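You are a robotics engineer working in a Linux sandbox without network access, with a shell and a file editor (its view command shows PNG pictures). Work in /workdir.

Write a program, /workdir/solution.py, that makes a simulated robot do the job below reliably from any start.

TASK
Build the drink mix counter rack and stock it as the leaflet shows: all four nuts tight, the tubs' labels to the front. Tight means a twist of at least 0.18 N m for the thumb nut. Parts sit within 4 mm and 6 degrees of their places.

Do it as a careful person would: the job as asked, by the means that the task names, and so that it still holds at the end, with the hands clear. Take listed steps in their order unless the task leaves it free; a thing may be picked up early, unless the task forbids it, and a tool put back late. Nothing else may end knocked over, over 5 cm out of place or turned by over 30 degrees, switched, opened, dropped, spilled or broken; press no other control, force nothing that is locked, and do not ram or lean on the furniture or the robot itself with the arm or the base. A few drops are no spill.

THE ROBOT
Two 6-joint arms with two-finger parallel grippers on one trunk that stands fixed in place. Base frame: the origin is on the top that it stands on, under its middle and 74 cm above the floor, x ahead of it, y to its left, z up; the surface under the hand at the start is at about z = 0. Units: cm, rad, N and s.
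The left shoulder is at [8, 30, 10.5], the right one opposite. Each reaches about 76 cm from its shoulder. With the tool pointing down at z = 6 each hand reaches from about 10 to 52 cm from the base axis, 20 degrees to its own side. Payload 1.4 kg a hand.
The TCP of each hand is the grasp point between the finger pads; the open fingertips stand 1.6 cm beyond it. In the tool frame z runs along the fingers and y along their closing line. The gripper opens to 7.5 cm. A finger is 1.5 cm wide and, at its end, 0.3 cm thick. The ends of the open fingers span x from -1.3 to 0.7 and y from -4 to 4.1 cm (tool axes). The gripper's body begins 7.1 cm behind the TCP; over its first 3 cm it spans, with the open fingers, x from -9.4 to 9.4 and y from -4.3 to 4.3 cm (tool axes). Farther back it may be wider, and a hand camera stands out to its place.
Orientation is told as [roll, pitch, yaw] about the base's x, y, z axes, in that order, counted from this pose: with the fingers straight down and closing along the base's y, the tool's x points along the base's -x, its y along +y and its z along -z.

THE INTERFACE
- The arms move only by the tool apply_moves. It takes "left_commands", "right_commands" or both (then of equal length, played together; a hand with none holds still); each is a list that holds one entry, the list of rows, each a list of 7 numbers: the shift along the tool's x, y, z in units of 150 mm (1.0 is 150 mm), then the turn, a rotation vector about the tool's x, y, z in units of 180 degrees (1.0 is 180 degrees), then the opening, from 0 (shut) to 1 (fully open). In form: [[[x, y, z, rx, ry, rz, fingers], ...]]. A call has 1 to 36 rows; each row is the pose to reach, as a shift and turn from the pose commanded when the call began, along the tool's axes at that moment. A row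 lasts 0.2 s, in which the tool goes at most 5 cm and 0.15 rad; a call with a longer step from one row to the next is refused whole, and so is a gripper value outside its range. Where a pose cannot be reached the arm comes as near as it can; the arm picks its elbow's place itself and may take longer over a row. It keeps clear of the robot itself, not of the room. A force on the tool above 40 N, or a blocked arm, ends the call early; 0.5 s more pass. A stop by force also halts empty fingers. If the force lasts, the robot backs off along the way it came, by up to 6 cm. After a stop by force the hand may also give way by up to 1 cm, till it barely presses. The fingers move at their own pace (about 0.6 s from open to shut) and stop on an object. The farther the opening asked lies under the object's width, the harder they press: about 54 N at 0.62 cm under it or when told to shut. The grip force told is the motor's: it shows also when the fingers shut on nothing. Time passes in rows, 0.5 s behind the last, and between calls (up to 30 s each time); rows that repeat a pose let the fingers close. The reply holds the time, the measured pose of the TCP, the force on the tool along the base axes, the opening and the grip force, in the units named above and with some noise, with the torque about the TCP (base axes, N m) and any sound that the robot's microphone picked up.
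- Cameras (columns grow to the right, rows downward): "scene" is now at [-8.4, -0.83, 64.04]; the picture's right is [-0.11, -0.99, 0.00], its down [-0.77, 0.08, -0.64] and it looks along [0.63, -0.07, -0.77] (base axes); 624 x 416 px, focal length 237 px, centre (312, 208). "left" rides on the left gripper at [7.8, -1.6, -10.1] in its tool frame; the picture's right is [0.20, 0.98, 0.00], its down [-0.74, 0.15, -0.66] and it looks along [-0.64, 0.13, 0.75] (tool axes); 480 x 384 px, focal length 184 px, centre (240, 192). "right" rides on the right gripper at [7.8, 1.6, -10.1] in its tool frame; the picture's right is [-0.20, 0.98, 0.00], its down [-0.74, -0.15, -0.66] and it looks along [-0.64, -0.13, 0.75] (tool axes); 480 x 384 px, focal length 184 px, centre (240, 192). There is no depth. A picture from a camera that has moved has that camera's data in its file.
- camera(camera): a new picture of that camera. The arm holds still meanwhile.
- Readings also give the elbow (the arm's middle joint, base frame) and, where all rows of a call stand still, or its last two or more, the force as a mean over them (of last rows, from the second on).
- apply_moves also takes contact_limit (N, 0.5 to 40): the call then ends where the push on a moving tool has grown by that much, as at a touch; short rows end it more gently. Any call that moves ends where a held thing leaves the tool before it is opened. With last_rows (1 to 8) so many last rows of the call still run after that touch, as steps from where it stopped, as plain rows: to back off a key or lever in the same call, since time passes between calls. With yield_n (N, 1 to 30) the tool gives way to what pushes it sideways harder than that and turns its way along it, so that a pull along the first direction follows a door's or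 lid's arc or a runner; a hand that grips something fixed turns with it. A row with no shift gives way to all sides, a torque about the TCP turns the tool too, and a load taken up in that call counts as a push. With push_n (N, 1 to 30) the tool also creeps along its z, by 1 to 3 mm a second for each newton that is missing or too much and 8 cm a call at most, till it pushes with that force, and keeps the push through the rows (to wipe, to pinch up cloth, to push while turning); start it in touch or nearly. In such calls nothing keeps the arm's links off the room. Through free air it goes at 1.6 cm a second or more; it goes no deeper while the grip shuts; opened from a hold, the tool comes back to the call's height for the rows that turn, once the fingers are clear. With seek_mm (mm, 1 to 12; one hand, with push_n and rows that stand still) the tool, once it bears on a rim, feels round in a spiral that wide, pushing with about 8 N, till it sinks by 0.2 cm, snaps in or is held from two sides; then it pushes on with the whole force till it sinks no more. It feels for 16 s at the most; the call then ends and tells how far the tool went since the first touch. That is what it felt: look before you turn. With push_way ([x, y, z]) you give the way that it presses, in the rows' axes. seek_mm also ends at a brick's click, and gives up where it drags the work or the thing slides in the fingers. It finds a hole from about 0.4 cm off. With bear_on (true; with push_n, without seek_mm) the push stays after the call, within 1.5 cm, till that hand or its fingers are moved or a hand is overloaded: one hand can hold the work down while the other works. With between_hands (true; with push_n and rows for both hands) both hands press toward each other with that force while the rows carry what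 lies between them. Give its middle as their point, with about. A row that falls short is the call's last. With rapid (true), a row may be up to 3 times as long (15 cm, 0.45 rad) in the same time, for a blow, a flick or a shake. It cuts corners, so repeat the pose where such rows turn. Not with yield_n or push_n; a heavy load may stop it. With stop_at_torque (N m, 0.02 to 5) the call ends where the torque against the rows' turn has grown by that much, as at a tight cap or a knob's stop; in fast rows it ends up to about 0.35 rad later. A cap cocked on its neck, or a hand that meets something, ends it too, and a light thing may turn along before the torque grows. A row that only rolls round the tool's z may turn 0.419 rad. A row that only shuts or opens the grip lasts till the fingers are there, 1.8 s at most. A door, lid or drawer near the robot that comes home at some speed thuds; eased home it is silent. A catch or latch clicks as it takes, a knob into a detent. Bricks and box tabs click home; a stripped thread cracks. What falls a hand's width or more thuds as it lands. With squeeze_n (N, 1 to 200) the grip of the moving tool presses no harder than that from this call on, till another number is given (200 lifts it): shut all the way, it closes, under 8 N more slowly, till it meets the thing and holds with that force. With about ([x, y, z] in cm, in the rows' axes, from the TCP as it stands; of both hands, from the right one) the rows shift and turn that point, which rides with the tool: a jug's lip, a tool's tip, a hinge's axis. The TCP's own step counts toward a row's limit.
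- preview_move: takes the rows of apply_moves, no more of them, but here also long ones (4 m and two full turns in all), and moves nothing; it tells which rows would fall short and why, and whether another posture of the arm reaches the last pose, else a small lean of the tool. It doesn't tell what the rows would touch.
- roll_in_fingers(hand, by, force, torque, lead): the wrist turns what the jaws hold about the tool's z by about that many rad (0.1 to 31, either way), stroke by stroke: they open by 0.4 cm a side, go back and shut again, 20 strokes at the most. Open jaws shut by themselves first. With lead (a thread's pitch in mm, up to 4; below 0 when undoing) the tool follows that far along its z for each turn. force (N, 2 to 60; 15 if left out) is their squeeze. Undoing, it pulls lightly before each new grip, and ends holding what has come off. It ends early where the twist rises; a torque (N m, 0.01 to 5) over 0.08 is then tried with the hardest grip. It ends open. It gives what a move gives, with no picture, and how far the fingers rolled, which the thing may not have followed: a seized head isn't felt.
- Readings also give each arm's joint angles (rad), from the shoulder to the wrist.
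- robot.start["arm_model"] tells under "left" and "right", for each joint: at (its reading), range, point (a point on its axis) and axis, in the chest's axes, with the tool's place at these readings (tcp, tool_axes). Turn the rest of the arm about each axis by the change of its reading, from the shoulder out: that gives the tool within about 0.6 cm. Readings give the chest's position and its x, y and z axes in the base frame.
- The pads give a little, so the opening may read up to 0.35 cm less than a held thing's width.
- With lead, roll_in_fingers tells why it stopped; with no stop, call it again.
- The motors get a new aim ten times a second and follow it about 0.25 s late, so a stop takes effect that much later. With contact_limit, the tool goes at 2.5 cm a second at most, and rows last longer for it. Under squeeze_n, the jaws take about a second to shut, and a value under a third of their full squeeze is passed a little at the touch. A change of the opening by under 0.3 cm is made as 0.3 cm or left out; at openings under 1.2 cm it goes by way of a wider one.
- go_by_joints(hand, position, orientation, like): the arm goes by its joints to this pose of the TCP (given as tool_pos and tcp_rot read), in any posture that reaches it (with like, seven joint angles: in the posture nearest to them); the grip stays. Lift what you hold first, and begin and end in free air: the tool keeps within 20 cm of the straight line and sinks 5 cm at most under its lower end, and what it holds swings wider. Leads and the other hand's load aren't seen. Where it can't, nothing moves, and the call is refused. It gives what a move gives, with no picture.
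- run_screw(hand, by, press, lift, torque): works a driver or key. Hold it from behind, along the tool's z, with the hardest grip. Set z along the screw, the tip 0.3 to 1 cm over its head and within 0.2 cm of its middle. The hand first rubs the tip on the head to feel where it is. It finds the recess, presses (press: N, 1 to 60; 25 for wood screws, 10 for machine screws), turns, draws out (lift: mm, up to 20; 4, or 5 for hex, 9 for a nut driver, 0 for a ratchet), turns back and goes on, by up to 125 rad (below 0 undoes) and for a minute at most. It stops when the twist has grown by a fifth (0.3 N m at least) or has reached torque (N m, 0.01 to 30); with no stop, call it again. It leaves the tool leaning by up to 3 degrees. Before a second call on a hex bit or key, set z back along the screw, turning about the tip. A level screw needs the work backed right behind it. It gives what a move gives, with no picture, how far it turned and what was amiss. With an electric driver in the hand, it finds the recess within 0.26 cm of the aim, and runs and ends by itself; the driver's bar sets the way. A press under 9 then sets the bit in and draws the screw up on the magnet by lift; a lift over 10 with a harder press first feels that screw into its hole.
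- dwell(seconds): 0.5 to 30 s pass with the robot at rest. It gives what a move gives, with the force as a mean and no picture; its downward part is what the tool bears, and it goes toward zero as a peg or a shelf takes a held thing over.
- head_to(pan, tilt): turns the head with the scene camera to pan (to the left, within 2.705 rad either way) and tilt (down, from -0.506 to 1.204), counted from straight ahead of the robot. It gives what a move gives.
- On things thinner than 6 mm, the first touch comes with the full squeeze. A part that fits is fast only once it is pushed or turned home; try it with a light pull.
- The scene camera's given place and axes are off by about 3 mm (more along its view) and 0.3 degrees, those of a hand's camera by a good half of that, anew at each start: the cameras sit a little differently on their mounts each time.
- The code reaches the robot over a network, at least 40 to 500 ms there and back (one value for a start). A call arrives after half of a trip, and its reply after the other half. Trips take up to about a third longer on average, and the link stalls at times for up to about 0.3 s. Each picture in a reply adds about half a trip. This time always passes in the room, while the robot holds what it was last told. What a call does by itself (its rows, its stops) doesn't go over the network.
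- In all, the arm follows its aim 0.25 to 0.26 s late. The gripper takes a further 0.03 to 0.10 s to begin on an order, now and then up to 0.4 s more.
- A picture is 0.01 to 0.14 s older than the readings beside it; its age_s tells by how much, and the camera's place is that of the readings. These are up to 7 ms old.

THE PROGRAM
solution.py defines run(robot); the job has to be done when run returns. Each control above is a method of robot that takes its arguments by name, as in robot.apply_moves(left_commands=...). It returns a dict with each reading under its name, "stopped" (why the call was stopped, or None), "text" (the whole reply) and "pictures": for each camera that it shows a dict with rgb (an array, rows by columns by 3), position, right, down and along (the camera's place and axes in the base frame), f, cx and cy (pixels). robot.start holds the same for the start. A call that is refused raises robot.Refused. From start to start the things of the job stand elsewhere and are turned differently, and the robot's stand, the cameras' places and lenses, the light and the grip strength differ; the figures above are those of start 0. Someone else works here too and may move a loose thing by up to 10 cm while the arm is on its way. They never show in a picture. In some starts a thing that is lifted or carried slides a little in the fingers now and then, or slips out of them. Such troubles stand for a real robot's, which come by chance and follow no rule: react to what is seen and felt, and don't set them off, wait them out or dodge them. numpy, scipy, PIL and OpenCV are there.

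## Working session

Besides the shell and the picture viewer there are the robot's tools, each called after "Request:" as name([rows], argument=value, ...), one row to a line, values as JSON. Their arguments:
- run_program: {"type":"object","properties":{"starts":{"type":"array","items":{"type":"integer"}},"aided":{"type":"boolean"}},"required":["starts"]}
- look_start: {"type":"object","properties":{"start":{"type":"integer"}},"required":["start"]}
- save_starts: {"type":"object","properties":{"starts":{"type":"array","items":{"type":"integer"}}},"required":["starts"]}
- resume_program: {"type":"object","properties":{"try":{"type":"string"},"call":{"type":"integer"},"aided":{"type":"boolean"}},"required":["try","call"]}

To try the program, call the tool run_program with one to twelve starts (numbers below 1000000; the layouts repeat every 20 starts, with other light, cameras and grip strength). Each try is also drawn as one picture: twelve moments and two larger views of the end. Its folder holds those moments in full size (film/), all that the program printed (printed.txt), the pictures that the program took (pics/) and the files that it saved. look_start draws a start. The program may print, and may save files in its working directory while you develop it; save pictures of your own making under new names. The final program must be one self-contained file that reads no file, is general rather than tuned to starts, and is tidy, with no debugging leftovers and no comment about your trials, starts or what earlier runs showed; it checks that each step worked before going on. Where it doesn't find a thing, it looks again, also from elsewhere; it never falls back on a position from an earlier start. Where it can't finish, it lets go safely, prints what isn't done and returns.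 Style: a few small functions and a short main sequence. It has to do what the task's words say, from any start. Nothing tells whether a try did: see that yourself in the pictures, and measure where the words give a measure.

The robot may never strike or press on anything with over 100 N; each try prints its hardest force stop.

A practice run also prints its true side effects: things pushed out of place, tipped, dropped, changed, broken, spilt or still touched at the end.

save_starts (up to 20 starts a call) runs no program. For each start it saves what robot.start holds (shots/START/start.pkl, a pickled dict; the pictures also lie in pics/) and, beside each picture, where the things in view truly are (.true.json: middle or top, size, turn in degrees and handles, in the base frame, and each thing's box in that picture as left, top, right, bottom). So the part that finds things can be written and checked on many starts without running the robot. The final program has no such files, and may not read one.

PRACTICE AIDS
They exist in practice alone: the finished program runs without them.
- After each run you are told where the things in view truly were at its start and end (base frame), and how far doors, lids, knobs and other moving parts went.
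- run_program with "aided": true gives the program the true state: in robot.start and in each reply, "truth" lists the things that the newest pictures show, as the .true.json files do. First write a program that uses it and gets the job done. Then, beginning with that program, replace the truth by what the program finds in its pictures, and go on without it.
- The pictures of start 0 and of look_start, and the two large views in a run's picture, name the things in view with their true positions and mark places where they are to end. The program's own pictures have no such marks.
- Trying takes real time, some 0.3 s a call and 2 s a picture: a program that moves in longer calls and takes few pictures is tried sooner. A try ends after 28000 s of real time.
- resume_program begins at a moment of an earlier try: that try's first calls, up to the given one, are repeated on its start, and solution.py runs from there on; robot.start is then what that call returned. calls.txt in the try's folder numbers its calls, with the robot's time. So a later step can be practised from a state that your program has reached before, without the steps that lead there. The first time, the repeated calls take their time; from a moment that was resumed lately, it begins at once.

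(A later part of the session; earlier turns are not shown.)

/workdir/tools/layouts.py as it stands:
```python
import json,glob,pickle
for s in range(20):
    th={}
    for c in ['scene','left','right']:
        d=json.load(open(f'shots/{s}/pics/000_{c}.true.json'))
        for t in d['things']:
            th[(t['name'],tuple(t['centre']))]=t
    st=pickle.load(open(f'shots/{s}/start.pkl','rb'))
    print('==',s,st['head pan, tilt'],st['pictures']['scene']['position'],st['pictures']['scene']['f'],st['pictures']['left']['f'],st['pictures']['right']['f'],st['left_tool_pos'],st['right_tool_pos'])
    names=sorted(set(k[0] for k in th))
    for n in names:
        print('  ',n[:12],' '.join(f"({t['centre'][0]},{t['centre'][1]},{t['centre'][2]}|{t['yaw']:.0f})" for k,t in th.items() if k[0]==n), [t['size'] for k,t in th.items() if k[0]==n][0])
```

```bash
cd /workdir; cat solution.py; cat tools/explib.py; cat tools/e3.py; cat tools/zoom.py tools/showlog.py tools/mont.py; python3 tools/layouts.py
```

```text
import numpy as np,pickle,cv2
from scipy.spatial.transform import Rotation as Rot
R0=np.diag([-1.,1,-1])
def rpy(r,p,y): return Rot.from_euler('xyz',[r,p,y]).as_matrix()@R0
def rpyd(r,p,y): return rpy(*np.radians([r,p,y]))
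def torpy(R): return Rot.from_matrix(R@R0.T).as_euler('xyz')
LOG=[]
class Hand:
    def __init__(s,robot,n):
        s.r=robot;s.n=n;s.last=robot.start;s.p,s.R=s.meas();s.g=1.0
    def meas(s): return np.array(s.last[s.n+'_tool_pos'],float),rpy(*s.last[s.n+'_tcp_rot'])
    def rep(s,tag=''):
        p,R=s.meas()
        if s.last["stopped"]: print(tag,s.n,'t',s.last['t'],'cmd',s.p.round(2),'err',(p-s.p).round(2),np.degrees(Rot.from_matrix(R@s.R.T).as_rotvec()).round(2),'F',s.last[s.n+'_ft_force'],'gap',s.last[s.n+'_finger_gap'],s.last['stopped'])
    def joints(s,p,R,**k):
        s.last=s.r.go_by_joints(hand=s.n,position=[float(v) for v in p],orientation=[float(v) for v in torpy(R)],**k)
        s.p=np.array(p,float);s.R=R;s.rep('J')
    def move(s,p,R=None,g=None,step=3.,ang=.14,hold=0,**k):
        p=np.array(p,float);R=s.R if R is None else R
        if g is not None: s.g=g
        while True:
            d=s.R.T@(p-s.p);w=Rot.from_matrix(s.R.T@R).as_rotvec()
            n=max(1,int(np.ceil(max(np.linalg.norm(d)/step,np.linalg.norm(w)/ang))))
            m=min(n,36-hold)
            rows=[[*(d*i/n/15),*(w*i/n/np.pi),s.g] for i in range(1,m+1)]
            rows+=[rows[-1]]*hold
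            s.last=s.r.apply_moves(**{s.n+'_commands':[[[float(v) for v in r] for r in rows]]},**k)
            s.p=s.p+s.R@d*m/n;s.R=s.R@Rot.from_rotvec(w*m/n).as_matrix()
            if m==n or s.last['stopped']: break
        s.rep('M');return s.last
    def pic(s,cam=None,tag=''):
        cam=cam or s.n
        r=s.r.camera(camera=cam)
        d={k:v for k,v in r.items() if k!='pictures'};d['pic']=r['pictures'][cam];d['cam']=cam;d['tag']=tag
        LOG.append(d);return d
def save(): pickle.dump(LOG,open('log.pkl','wb'))
def run(robot):
    H=Hand(robot,'right');rng=np.random.default_rng(1);LOG.append(dict(robot.start))
    H.move([30,-30,14],rpyd(0,-10,0))
    H.joints([28,-22,14],rpyd(0,-5,10));pr(H.last)
    print(robot.preview_move(right_commands=[[[0,0,-.5,0,0,0,1],[0,0,-1.5,0,0,0,1]]]))
    p=H.p.copy();o=np.array([0,-5,10.])
    for i in range(70):
        s=[6,1.5,.5,.2,.2][i%5]
        p=np.clip(p+rng.normal(size=3)*s,[18,-36,9],[34,-10,14]);o=np.clip(o+rng.normal(size=3)*s*[1,2,4],[-10,-35,-40],[10,-2,70])
        H.move(p,rpyd(*o),hold=2 if i%2 else 0);LOG.append(dict(rd={k:v for k,v in H.last.items() if k not in('pictures','truth')},p=H.p,R=H.R))
    H.move([28,-19,12],rpyd(0,0,20))
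    for g in (1,.8,.6,.4,.2,0):
        H.move(H.p,g=g,hold=3);print('gap',H.last['right_finger_gap'],H.last['right_grip_force']);d=H.pic(tag=str(g));d['gap']=H.last['right_finger_gap']
    H.move([28,-19,5]);pr(H.last)
    H.move([28,-19,0],step=.3,contact_limit=4);pr(H.last)
    r=robot.dwell(seconds=1);pr(r)
    r=robot.apply_moves(right_commands=[[[0,0,-.2,0,0,0,0]]]);pr(r)
    r=robot.apply_moves(right_commands=[[[0,0,-.2,0,0,0,.4]]]);pr(r)
    try:
        r=robot.roll_in_fingers(hand='right',by=3.0,force=10,lead=1.0);pr(r)
    except robot.Refused as e: print('ref',e)
    save()

def pr(r): print({k:v for k,v in r.items() if not k.startswith(('left','chest','head','truth','text','pictures','right_elbow'))})
import numpy as np,pickle,cv2
from scipy.spatial.transform import Rotation as Rot
R0=np.diag([-1.,1,-1])
def rpy(r,p,y): return Rot.from_euler('xyz',[r,p,y]).as_matrix()@R0
def rpyd(r,p,y): return rpy(*np.radians([r,p,y]))
def torpy(R): return Rot.from_matrix(R@R0.T).as_euler('xyz')
LOG=[]
class Hand:
    def __init__(s,robot,n):
        s.r=robot;s.n=n;s.last=robot.start;s.p,s.R=s.meas();s.g=1.0
    def meas(s): return np.array(s.last[s.n+'_tool_pos'],float),rpy(*s.last[s.n+'_tcp_rot'])
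    def rep(s,tag=''):
        p,R=s.meas()
        print(tag,s.n,'t',s.last['t'],'cmd',s.p.round(2),'err',(p-s.p).round(2),np.degrees(Rot.from_matrix(R@s.R.T).as_rotvec()).round(2),'F',s.last[s.n+'_ft_force'],'gap',s.last[s.n+'_finger_gap'],s.last['stopped'])
    def joints(s,p,R,**k):
        s.last=s.r.go_by_joints(hand=s.n,position=[float(v) for v in p],orientation=[float(v) for v in torpy(R)],**k)
        s.p=np.array(p,float);s.R=R;s.rep('J')
    def move(s,p,R=None,g=None,step=3.,ang=.14,hold=0,**k):
        p=np.array(p,float);R=s.R if R is None else R
        if g is not None: s.g=g
        while True:
            d=s.R.T@(p-s.p);w=Rot.from_matrix(s.R.T@R).as_rotvec()
            n=max(1,int(np.ceil(max(np.linalg.norm(d)/step,np.linalg.norm(w)/ang))))
            m=min(n,36-hold)
            rows=[[*(d*i/n/15),*(w*i/n/np.pi),s.g] for i in range(1,m+1)]
            rows+=[rows[-1]]*hold
            s.last=s.r.apply_moves(**{s.n+'_commands':[[[float(v) for v in r] for r in rows]]},**k)
            s.p=s.p+s.R@d*m/n;s.R=s.R@Rot.from_rotvec(w*m/n).as_matrix()
            if m==n or s.last['stopped']: break
        s.rep('M');return s.last
    def pic(s,cam=None,tag=''):
        cam=cam or s.n
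        r=s.r.camera(camera=cam)
        d={k:v for k,v in r.items() if k!='pictures'};d['pic']=r['pictures'][cam];d['cam']=cam;d['tag']=tag
        LOG.append(d);return d
def save(): pickle.dump(LOG,open('log.pkl','wb'))
def run(robot):
    L=Hand(robot,'left');H=Hand(robot,'right');rng=np.random.default_rng(1)
    truth=robot.start['truth'];LOG.append(dict(robot.start))
    def shot(h,p,o):
        h.move(p,rpyd(*o),hold=1);rd=dict(h.last);d=h.pic();d['rd']={k:v for k,v in rd.items() if k not in('pictures','truth')}
    L.move([36,32,20],rpyd(0,-30,0));L.move([20,50,22],rpyd(0,-30,45))
    H.move([32,-30,15],rpyd(0,-10,0))
    for i in range(26):
        x,y=rng.uniform(20,36),rng.uniform(-40,-6);z=rng.uniform(7,16);az=np.degrees(np.arctan2(y+30,x-6))
        pitch=-rng.uniform(0,45) if i%2 else 0
        yaw=np.clip(az+rng.uniform(-100,100),-110,60) if pitch==0 else az+rng.uniform(-50,30)
        if pitch<-20: z+=8
        shot(H,[x,y,z],(rng.uniform(-10,10) if pitch else 0,pitch,yaw))
    H.move([30,-30,20],rpyd(0,-30,0));H.move([20,-50,22],rpyd(0,-30,-45));H.pic('scene')
    L.move([22,25,22],rpyd(0,-30,-30))
    for i in range(22):
        x,y=rng.uniform(16,25),rng.uniform(-10,14);z=rng.uniform(7,16);az=np.degrees(np.arctan2(y-30,x-6))
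        pitch=-rng.uniform(0,45) if i%2 else 0
        yaw=np.clip(az+rng.uniform(-40,100),-110,20) if pitch==0 else az+rng.uniform(-20,50)
        if pitch<-20: z+=8
        shot(L,[x,y,z],(rng.uniform(-10,10) if pitch else 0,pitch,yaw))
    save()
import pickle,cv2,numpy as np,sys
# zoom.py run scale cols gamma idx:x,y,w,h ...
L=pickle.load(open(sys.argv[1]+'/log.pkl','rb'))
sc=float(sys.argv[2]);cols=int(sys.argv[3]);g=float(sys.argv[4])
ims=[]
for a in sys.argv[5:]:
    i,b=a.split(':');x,y,w,h=[int(v) for v in b.split(',')]
    im=L[int(i)]['pic']['rgb'][y:y+h,x:x+w,::-1]
    im=(255*(im/255.)**g).astype(np.uint8)
    im=cv2.resize(im,None,fx=sc,fy=sc,interpolation=cv2.INTER_CUBIC)
    for u in range((x+19)//20*20,x+w,20):
        U=int((u-x)*sc);cv2.line(im,(U,0),(U,6),(0,255,0),1);cv2.putText(im,str(u),(U+2,14),0,0.35,(0,255,0),1)
    for v in range((y+19)//20*20,y+h,20):
        V=int((v-y)*sc);cv2.line(im,(0,V),(6,V),(0,255,0),1);cv2.putText(im,str(v),(8,V+4),0,0.35,(0,255,0),1)
    ims.append(im)
h=max(i.shape[0] for i in ims);w=max(i.shape[1] for i in ims)
M=np.zeros(((len(ims)+cols-1)//cols*h,cols*w,3),np.uint8)
for k,i in enumerate(ims): M[k//cols*h:k//cols*h+i.shape[0],k%cols*w:k%cols*w+i.shape[1]]=i
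cv2.imwrite('view/a.png',M)
import pickle,cv2,numpy as np,sys
L=pickle.load(open(sys.argv[1]+'/log.pkl','rb'))
cols=int(sys.argv[2]);sc=float(sys.argv[3]);idx=eval('list('+sys.argv[4]+')')
ims=[]
for i in idx:
    d=L[i];im=d['pic']['rgb'][:,:,::-1].copy()
    if len(sys.argv)>5: im=(255*(im/255.)**float(sys.argv[5])).astype(np.uint8)
    im=cv2.resize(im,None,fx=sc,fy=sc,interpolation=cv2.INTER_CUBIC)
    cv2.putText(im,f"{i} {d.get('tag','')}",(3,14),0,0.5,(0,255,255),1);ims.append(im)
h=max(i.shape[0] for i in ims);w=max(i.shape[1] for i in ims)
M=np.zeros(((len(ims)+cols-1)//cols*h,cols*w,3),np.uint8)
for k,i in enumerate(ims): M[k//cols*h:k//cols*h+i.shape[0],k%cols*w:k%cols*w+i.shape[1]]=i
cv2.imwrite('view/a.png',M)
import sys,cv2,numpy as np
# usage: mont.py out cols scale files...
out,cols,sc=sys.argv[1],int(sys.argv[2]),float(sys.argv[3])
ims=[]
for f in sys.argv[4:]:
    crop=None
    if ':' in f: f,c=f.split(':');crop=[int(v) for v in c.split(',')]
    im=cv2.imread(f)
    if crop: im=im[crop[1]:crop[3],crop[0]:crop[2]]
    im=cv2.resize(im,None,fx=sc,fy=sc,interpolation=cv2.INTER_CUBIC if sc>1 else cv2.INTER_AREA)
    cv2.putText(im,'/'.join(f.split('/')[-3::2])[-32:],(3,12),0,0.4,(0,255,255),1)
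    ims.append(im)
h=max(i.shape[0] for i in ims);w=max(i.shape[1] for i in ims)
rows=(len(ims)+cols-1)//cols
M=np.zeros((rows*h,cols*w,3),np.uint8)
for k,i in enumerate(ims): M[k//cols*h:k//cols*h+i.shape[0],k%cols*w:k%cols*w+i.shape[1]]=i
cv2.imwrite(out,M)
== 0 [-0.108, 0.881] [-8.4  -0.83 64.04] 237.3 184.2 184.2 [39.84, 29.6, 11.4] [39.82, -29.63, 12.02]
   counter rack (30.5,-19.2,1.3|-87) [25.0, 19.5, 2.6]
   header sign (43.4,16.5,4.6|-8) [25.0, 0.4, 7.2]
   lemon drink  (48.9,-13.2,3.1|-133) (49.7,-20.4,3.1|-77) (49.5,-49.1,3.1|76) [4.3, 4.3, 6.2]
   orange drink (45.5,-4.6,3.1|-54) (49.0,-29.0,3.1|-50) (50.5,-36.5,3.1|-105) [4.3, 4.3, 6.2]
   side frame (42.7,11.4,10.7|-98) (42.0,6.2,10.7|-98) [1.2, 17.0, 19.4]
   small shelf (33.6,-38.0,0.9|0) (31.1,-46.7,0.9|4) [25.0, 5.6, 1.8]
   thumb nut (17.5,16.0,0.8|-64) (26.5,8.9,0.8|-77) (18.0,2.3,0.8|-60) (28.7,-2.2,0.8|-77) [2.6, 2.6, 1.5]
== 1 [-0.23, 1.002] [-9.23 -1.59 63.16] 253.6 184.2 184.2 [39.81, 29.53, 11.5] [39.82, -29.57, 12.08]
   counter rack (32.7,-8.0,1.3|-90) [25.0, 19.5, 2.6]
   header sign (41.0,21.5,4.6|-3) [25.0, 0.4, 7.2]
   lemon drink  (48.8,-4.5,3.1|-130) (48.6,-12.4,3.1|-82) (58.1,-32.2,3.1|16) [4.3, 4.3, 6.2]
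   orange drink (47.9,3.6,3.1|-64) (49.4,-20.2,3.1|-22) (50.4,-27.5,3.1|-32) [4.3, 4.3, 6.2]
   side frame (40.7,16.3,10.7|-93) (40.4,11.1,10.7|-93) [1.2, 17.0, 19.4]
   small shelf (30.5,-31.2,0.9|180) (31.8,-40.3,0.9|1) [25.0, 5.6, 1.8]
   thumb nut (11.8,22.2,0.8|-57) (19.5,21.7,0.8|104) (26.6,13.5,0.8|-74) (11.2,-0.6,0.8|-172) [2.6, 2.6, 1.5]
== 2 [-0.504, 1.068] [-10.28  -3.15  62.72] 237.4 184.2 184.2 [39.52, 29.57, 11.51] [39.71, -29.57, 12.08]
   counter rack (27.9,-20.9,1.3|8) [25.0, 19.5, 2.6]
   header sign (42.5,14.5,4.6|-7) [25.0, 0.4, 7.2]
   lemon drink  (49.1,-8.7,3.1|-124) (49.8,-18.7,3.1|-60) (55.0,-48.1,3.1|-29) [4.3, 4.3, 6.2]
   orange drink (40.5,-5.0,3.1|-83) (47.9,-29.0,3.1|-35) (53.7,-38.4,3.1|-97) [4.3, 4.3, 6.2]
   side frame (41.8,9.4,10.7|-97) (41.2,4.2,10.7|-97) [1.2, 17.0, 19.4]
   small shelf (33.7,-38.4,0.9|-5) (24.1,-49.2,0.9|-4) [25.0, 5.6, 1.8]
   thumb nut (22.1,19.1,0.8|-100) (18.2,4.6,0.8|-83) (18.7,-2.0,0.8|-67) (25.3,1.2,0.8|-165) [2.6, 2.6, 1.5]
== 3 [-0.456, 1.018] [-9.84 -3.02 63.06] 299.8 184.2 184.2 [39.61, 29.57, 11.56] [39.71, -29.57, 12.06]
   counter rack (28.5,-19.1,1.3|-85) [25.0, 19.5, 2.6]
   green spray  (28.9,48.2,5.9|-90) [5.0, 3.6, 11.8]
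   header sign (43.8,11.8,4.6|-7) [25.0, 0.4, 7.2]
   lemon drink  (48.0,-14.0,3.1|-130) (50.7,-21.0,3.1|-84) [4.3, 4.3, 6.2]
   orange drink (48.0,-6.5,3.1|-65) (50.0,-29.1,3.1|-48) (45.3,-36.9,3.1|-96) [4.3, 4.3, 6.2]
   side frame (43.1,6.6,10.7|-97) (42.5,1.5,10.7|-97) [1.2, 17.0, 19.4]
   small shelf (25.5,-38.2,0.9|-2) (33.2,-47.2,0.9|3) [25.0, 5.6, 1.8]
   thumb nut (22.2,16.0,0.8|-91) (20.4,4.6,0.8|175) (12.9,-1.8,0.8|-93) (22.8,-2.0,0.8|-117) [2.6, 2.6, 1.5]
== 4 [-0.321, 1.127] [-10.2   -1.94  62.34] 261.8 184.2 184.2 [39.68, 29.57, 11.55] [39.75, -29.6, 12.07]
   counter rack (23.3,-13.6,1.3|-88) [25.0, 19.5, 2.6]
   header sign (37.0,19.2,4.6|-8) [25.0, 0.4, 7.2]
   lemon drink  (40.0,-9.3,3.1|-128) (46.5,-16.7,3.1|-91) (45.9,-42.7,3.1|150) [4.3, 4.3, 6.2]
   orange drink (41.9,1.2,3.1|-76) (43.3,-24.6,3.1|-71) (43.0,-32.8,3.1|-88) [4.3, 4.3, 6.2]
   side frame (36.3,14.1,10.7|-98) (35.5,8.9,10.7|-98) [1.2, 17.0, 19.4]
   small shelf (26.0,-33.2,0.9|-2) (28.8,-41.7,0.9|-1) [25.0, 5.6, 1.8]
   thumb nut (14.2,17.5,0.8|-146) (12.9,8.7,0.8|-61) (21.1,9.8,0.8|-106) (18.7,2.6,0.8|-77) [2.6, 2.6, 1.5]
== 5 [-0.25, 0.979] [-9.12 -1.76 63.33] 290.3 184.2 184.2 [39.78, 29.55, 11.8] [39.89, -29.57, 12.02]
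   counter rack (26.1,-13.4,1.3|97) [25.0, 19.5, 2.6]
   header sign (36.1,19.4,4.6|5) [25.0, 0.4, 7.2]
   lemon drink  (41.8,-9.1,3.1|-132) (45.1,-16.6,3.1|-89) (50.6,-40.8,3.1|-65) [4.3, 4.3, 6.2]
   orange drink (43.7,-1.8,3.1|-79) (42.7,-24.3,3.1|-23) (44.7,-31.4,3.1|-101) [4.3, 4.3, 6.2]
   side frame (36.5,14.3,10.7|-85) (36.9,9.1,10.7|-85) [1.2, 17.0, 19.4]
   small shelf (26.4,-32.5,0.9|1) (22.6,-41.7,0.9|6) [25.0, 5.6, 1.8]
   thumb nut (15.6,22.3,0.8|-78) (11.1,10.6,0.8|-70) (7.0,4.9,0.8|-92) (8.9,-0.6,0.8|-66) [2.6, 2.6, 1.5]
== 6 [0.192, 0.984] [-9.07  1.34 63.28] 249.1 184.2 184.2 [30.52, 29.59, 11.95] [39.73, -29.61, 12.04]
   counter rack (33.3,3.3,1.3|-91) [25.0, 19.5, 2.6]
   header sign (40.8,35.8,4.6|-9) [25.0, 0.4, 7.2]
   lemon drink  (49.5,7.0,3.1|-137) (47.4,-0.2,3.1|-81) (55.7,-23.6,3.1|-84) [4.3, 4.3, 6.2]
   orange drink (48.8,15.3,3.1|-55) (48.7,-9.1,3.1|-21) (42.6,-20.1,3.1|-88) [4.3, 4.3, 6.2]
   side frame (40.0,30.6,10.7|-99) (39.2,25.5,10.7|-99) [1.2, 17.0, 19.4]
   small shelf (23.7,-14.7,0.9|-4) (34.2,-29.1,0.9|6) [25.0, 5.6, 1.8]
   thumb nut (24.0,39.2,0.8|31) (12.8,21.9,0.8|-78) (19.9,12.9,0.8|-62) (13.3,6.5,0.8|49) [2.6, 2.6, 1.5]
== 7 [-0.258, 0.995] [-9.24 -1.78 63.21] 321.8 184.2 184.2 [39.64, 29.54, 11.54] [39.68, -29.58, 12.12]
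   counter rack (28.5,-14.0,1.3|-86) [25.0, 19.5, 2.6]
   header sign (42.6,15.4,4.6|-1) [25.0, 0.4, 7.2]
   lemon drink  (44.6,-8.8,3.1|42) (45.6,-16.7,3.1|-60) (56.6,-42.1,3.1|64) [4.3, 4.3, 6.2]
   orange drink (49.7,-1.5,3.1|-66) (45.2,-24.1,3.1|2) (48.2,-32.5,3.1|-12) [4.3, 4.3, 6.2]
   side frame (42.6,10.2,10.7|-91) (42.5,5.0,10.7|-91) [1.2, 17.0, 19.4]
   small shelf (28.5,-32.5,0.9|2) (32.5,-43.1,0.9|-7) [25.0, 5.6, 1.8]
   thumb nut (34.5,26.6,0.8|50) (24.1,14.9,0.8|-101) (18.4,3.5,0.8|-72) (27.9,2.3,0.8|-78) [2.6, 2.6, 1.5]
== 8 [-0.358, 1.068] [-9.89 -2.28 62.71] 319.4 184.2 184.2 [39.77, 29.55, 11.03] [39.85, -29.6, 12.05]
   counter rack (26.7,-13.6,1.3|-84) [25.0, 19.5, 2.6]
   header sign (36.9,19.3,4.6|1) [25.0, 0.4, 7.2]
   lemon drink  (44.9,-8.2,3.1|-124) (42.2,-15.4,3.1|-102) (41.7,-42.7,3.1|-52) [4.3, 4.3, 6.2]
   orange drink (45.4,1.3,3.1|-127) (45.5,-23.8,3.1|-47) (45.5,-31.5,3.1|-105) [4.3, 4.3, 6.2]
   side frame (36.9,14.1,10.7|-89) (37.0,8.9,10.7|-89) [1.2, 17.0, 19.4]
   small shelf (26.8,-32.9,0.9|4) (23.6,-42.9,0.9|5) [25.0, 5.6, 1.8]
   thumb nut (13.5,20.2,0.8|-107) (12.9,5.9,0.8|-107) (7.5,1.8,0.8|-73) (8.2,-7.8,0.8|-3) [2.6, 2.6, 1.5]
== 9 [-0.319, 0.932] [-9.   -2.32 63.67] 308.2 184.2 184.2 [39.73, 29.58, 10.72] [39.92, -29.65, 12.74]
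   counter rack (28.6,-8.6,1.3|-88) [25.0, 19.5, 2.6]
   header sign (42.0,21.5,4.6|-2) [25.0, 0.4, 7.2]
   lemon drink  (48.7,-3.5,3.1|23) (49.1,-10.6,3.1|-73) (48.4,-37.8,3.1|-73) [4.3, 4.3, 6.2]
   orange drink (43.5,4.3,3.1|-48) (44.4,-18.6,3.1|-43) (50.1,-26.3,3.1|-102) [4.3, 4.3, 6.2]
   side frame (41.8,16.3,10.7|-92) (41.6,11.1,10.7|-92) [1.2, 17.0, 19.4]
   small shelf (31.3,-27.0,0.9|0) (29.1,-37.0,0.9|-2) [25.0, 5.6, 1.8]
   thumb nut (19.4,18.0,0.8|-83) (14.6,10.7,0.8|-64) (28.0,12.7,0.8|-79) (19.9,10.8,0.8|-68) [2.6, 2.6, 1.5]
== 10 [0.283, 1.005] [-9.34  1.93 63.14] 261.2 184.2 184.2 [15.97, 53.71, 13.11] [39.84, -29.67, 12.02]
   counter rack (25.3,13.8,1.3|9) [25.0, 19.5, 2.6]
   header sign (41.6,47.0,4.6|-8) [25.0, 0.4, 7.2]
   lemon drink  (50.3,17.9,3.1|-144) (50.4,5.3,3.1|-53) (57.1,-13.5,3.1|-29) [4.3, 4.3, 6.2]
   orange drink (47.5,26.6,3.1|-77) (42.1,-4.4,3.1|-5) (50.4,-5.2,3.1|-110) [4.3, 4.3, 6.2]
   side frame (40.9,41.8,10.7|-98) (40.2,36.6,10.7|-98) [1.2, 17.0, 19.4]
   small shelf (19.7,-6.0,0.9|5) (32.1,-15.8,0.9|-1) [25.0, 5.6, 1.8]
   thumb nut (16.8,42.1,0.8|-58) (21.9,38.0,0.8|-121) (27.1,36.9,0.8|77) (26.3,30.1,0.8|-107) [2.6, 2.6, 1.5]
== 11 [-0.429, 0.923] [-9.25 -3.08 63.72] 245.8 184.2 184.2 [39.66, 29.55, 11.74] [39.53, -29.65, 12.34]
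   counter rack (32.3,-12.7,1.3|-88) [25.0, 19.5, 2.6]
   header sign (42.9,20.3,4.6|-16) [25.0, 0.4, 7.2]
   lemon drink  (50.0,-9.3,3.1|-129) (49.2,-17.0,3.1|-81) (51.9,-44.6,3.1|113) [4.3, 4.3, 6.2]
   orange drink (48.9,-1.1,3.1|-72) (47.0,-24.2,3.1|-36) (50.0,-35.0,3.1|-119) [4.3, 4.3, 6.2]
   side frame (41.4,15.3,10.7|-106) (40.0,10.3,10.7|-106) [1.2, 17.0, 19.4]
   small shelf (26.0,-31.3,0.9|-4) (30.6,-42.6,0.9|6) [25.0, 5.6, 1.8]
   thumb nut (21.8,20.4,0.8|-90) (20.1,4.8,0.8|-112) (14.0,4.0,0.8|-76) (18.0,-8.2,0.8|-100) [2.6, 2.6, 1.5]
== 12 [-0.363, 1.025] [-9.63 -2.41 63.01] 253.2 184.2 184.2 [39.75, 29.62, 11.86] [39.73, -29.62, 12.04]
   counter rack (25.2,-8.6,1.3|-156) [25.0, 19.5, 2.6]
   header sign (42.9,26.2,4.6|1) [25.0, 0.4, 7.2]
   lemon drink  (49.2,-2.4,3.1|81) (47.0,-11.1,3.1|-100) (53.0,-34.0,3.1|-54) [4.3, 4.3, 6.2]
   orange drink (47.8,5.6,3.1|-67) (47.1,-18.8,3.1|-51) (50.0,-26.4,3.1|-106) [4.3, 4.3, 6.2]
   side frame (43.0,21.0,10.7|-89) (43.2,15.8,10.7|-89) [1.2, 17.0, 19.4]
   small shelf (32.2,-28.1,0.9|-3) (26.7,-38.9,0.9|8) [25.0, 5.6, 1.8]
   thumb nut (17.2,19.9,0.8|-120) (23.6,20.0,0.8|-75) (34.7,9.1,0.8|-92) (17.9,9.1,0.8|-64) [2.6, 2.6, 1.5]
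== 13 [0.202, 0.916] [-8.69  1.5  63.78] 255.3 184.2 184.2 [30.51, 29.61, 12.83] [39.92, -29.6, 12.72]
   counter rack (23.9,3.2,1.3|7) [25.0, 19.5, 2.6]
   header sign (42.6,35.9,4.6|-8) [25.0, 0.4, 7.2]
   lemon drink  (49.2,6.3,3.1|-134) (48.4,-4.5,3.1|-69) (49.7,-23.9,3.1|-26) [4.3, 4.3, 6.2]
   orange drink (45.9,14.4,3.1|-80) (41.4,-15.1,3.1|-95) (50.6,-13.6,3.1|-94) [4.3, 4.3, 6.2]
   side frame (41.9,30.8,10.7|-98) (41.1,25.6,10.7|-98) [1.2, 17.0, 19.4]
   small shelf (18.6,-14.7,0.9|-10) (27.2,-27.7,0.9|-12) [25.0, 5.6, 1.8]
   thumb nut (20.3,35.6,0.8|-101) (16.8,19.7,0.8|-111) (30.3,18.9,0.8|-77) (24.1,19.5,0.8|-77) [2.6, 2.6, 1.5]
== 14 [-0.291, 1.014] [-9.41 -1.98 63.09] 255.6 184.2 184.2 [39.58, 29.58, 11.49] [39.71, -29.59, 12.08]
   counter rack (29.1,-18.4,1.3|-97) [25.0, 19.5, 2.6]
   green spray  (28.9,48.2,5.9|-90) [5.0, 3.6, 11.8]
   header sign (42.8,14.2,4.6|-9) [25.0, 0.4, 7.2]
   lemon drink  (48.8,-14.3,3.1|-116) (49.1,-22.3,3.1|-90) [4.3, 4.3, 6.2]
   orange drink (50.8,-5.8,3.1|-13) (46.5,-29.0,3.1|-13) (50.4,-36.3,3.1|-110) [4.3, 4.3, 6.2]
   side frame (42.0,9.1,10.7|-99) (41.1,4.0,10.7|-99) [1.2, 17.0, 19.4]
   small shelf (31.2,-37.2,0.9|2) (27.8,-47.5,0.9|2) [25.0, 5.6, 1.8]
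   thumb nut (23.1,17.3,0.8|-21) (17.8,11.5,0.8|-56) (15.3,0.5,0.8|-62) (25.7,1.5,0.8|-105) [2.6, 2.6, 1.5]
== 15 [-0.276, 0.988] [-9.22 -1.92 63.27] 249.1 184.2 184.2 [39.59, 29.64, 11.59] [39.69, -29.63, 12.07]
   counter rack (25.2,-13.6,1.3|-97) [25.0, 19.5, 2.6]
   header sign (38.7,21.4,4.6|-29) [25.0, 0.4, 7.2]
   lemon drink  (45.3,-8.3,3.1|-126) (44.0,-16.1,3.1|-79) (44.9,-43.6,3.1|-38) [4.3, 4.3, 6.2]
   orange drink (40.8,1.5,3.1|-97) (42.9,-23.7,3.1|-39) (44.7,-32.0,3.1|-90) [4.3, 4.3, 6.2]
   side frame (36.1,16.8,10.7|-119) (33.6,12.3,10.7|-119) [1.2, 17.0, 19.4]
   small shelf (28.1,-32.2,0.9|-2) (25.8,-41.6,0.9|5) [25.0, 5.6, 1.8]
   thumb nut (12.0,11.7,0.8|-82) (8.1,6.2,0.8|-57) (15.8,3.9,0.8|-108) (20.6,6.9,0.8|-91) [2.6, 2.6, 1.5]
== 16 [-0.26, 0.878] [-8.59 -1.98 64.07] 239.5 184.2 184.2 [39.4, 29.62, 11.67] [39.66, -29.6, 12.21]
   counter rack (31.7,-9.0,1.3|-91) [25.0, 19.5, 2.6]
   header sign (42.9,23.0,4.6|4) [25.0, 0.4, 7.2]
   lemon drink  (50.2,-4.4,3.1|-137) (46.2,-12.2,3.1|-80) (53.5,-38.1,3.1|30) [4.3, 4.3, 6.2]
   orange drink (49.7,3.5,3.1|-69) (48.1,-19.3,3.1|-31) (48.4,-28.0,3.1|-110) [4.3, 4.3, 6.2]
   side frame (43.3,17.8,10.7|-86) (43.7,12.6,10.7|-86) [1.2, 17.0, 19.4]
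   small shelf (31.5,-27.9,0.9|1) (30.2,-36.1,0.9|3) [25.0, 5.6, 1.8]
   thumb nut (18.3,22.5,0.8|-81) (14.1,11.5,0.8|-80) (28.3,18.6,0.8|-78) (24.9,10.4,0.8|-111) [2.6, 2.6, 1.5]
== 17 [-0.522, 0.944] [-9.67 -3.64 63.59] 263.4 184.2 184.2 [39.52, 29.62, 11.52] [39.74, -29.55, 12.05]
   counter rack (29.8,-18.6,1.3|-86) [25.0, 19.5, 2.6]
   header sign (42.3,12.8,4.6|-11) [25.0, 0.4, 7.2]
   lemon drink  (48.0,-14.0,3.1|-130) (46.2,-21.5,3.1|-65) (52.7,-49.7,3.1|10) [4.3, 4.3, 6.2]
   orange drink (46.4,-6.4,3.1|-62) (49.4,-29.2,3.1|-41) (44.0,-39.6,3.1|-90) [4.3, 4.3, 6.2]
   side frame (41.3,7.7,10.7|-101) (40.3,2.6,10.7|-101) [1.2, 17.0, 19.4]
   small shelf (26.6,-39.3,0.9|1) (32.7,-49.7,0.9|-3) [25.0, 5.6, 1.8]
   thumb nut (15.4,14.5,0.8|-80) (23.1,9.0,0.8|-121) (16.2,-9.3,0.8|-96) (22.8,0.3,0.8|-17) [2.6, 2.6, 1.5]
== 18 [-0.199, 1.0] [-9.17 -1.38 63.17] 276.2 184.2 184.2 [39.63, 29.6, 11.57] [39.74, -29.56, 12.03]
   counter rack (28.2,-8.1,1.3|-84) [25.0, 19.5, 2.6]
   header sign (43.0,25.2,4.6|-13) [25.0, 0.4, 7.2]
   lemon drink  (49.1,-4.0,3.1|-102) (51.7,-12.2,3.1|-87) (62.0,-35.9,3.1|39) [4.3, 4.3, 6.2]
   orange drink (43.3,6.4,3.1|-85) (47.9,-19.0,3.1|-35) (51.4,-30.7,3.1|-88) [4.3, 4.3, 6.2]
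   side frame (41.9,20.1,10.7|-103) (40.7,15.0,10.7|-103) [1.2, 17.0, 19.4]
   small shelf (29.2,-27.9,0.9|2) (33.5,-37.8,0.9|4) [25.0, 5.6, 1.8]
   thumb nut (25.2,27.3,0.8|-118) (20.9,20.8,0.8|-52) (20.5,10.1,0.8|-66) (13.7,-4.1,0.8|-125) [2.6, 2.6, 1.5]
== 19 [-0.236, 1.0] [-9.23 -1.62 63.18] 295.7 184.2 184.2 [39.81, 29.58, 11.65] [39.78, -29.58, 12.06]
   counter rack (24.0,-7.0,1.3|-168) [25.0, 19.5, 2.6]
   header sign (43.4,24.9,4.6|-30) [25.0, 0.4, 7.2]
   lemon drink  (49.1,-4.2,3.1|176) (46.1,-11.1,3.1|-74) (58.0,-40.9,3.1|55) [4.3, 4.3, 6.2]
   orange drink (48.8,3.7,3.1|-76) (44.7,-19.1,3.1|-21) (49.0,-30.8,3.1|-115) [4.3, 4.3, 6.2]
   side frame (40.8,20.4,10.7|-120) (38.2,15.9,10.7|-120) [1.2, 17.0, 19.4]
   small shelf (30.8,-28.8,0.9|11) (29.6,-39.7,0.9|-176) [25.0, 5.6, 1.8]
   thumb nut (14.7,14.4,0.8|171) (22.2,21.9,0.8|-85) (22.1,16.2,0.8|-118) (17.3,9.5,0.8|-79) [2.6, 2.6, 1.5]
```

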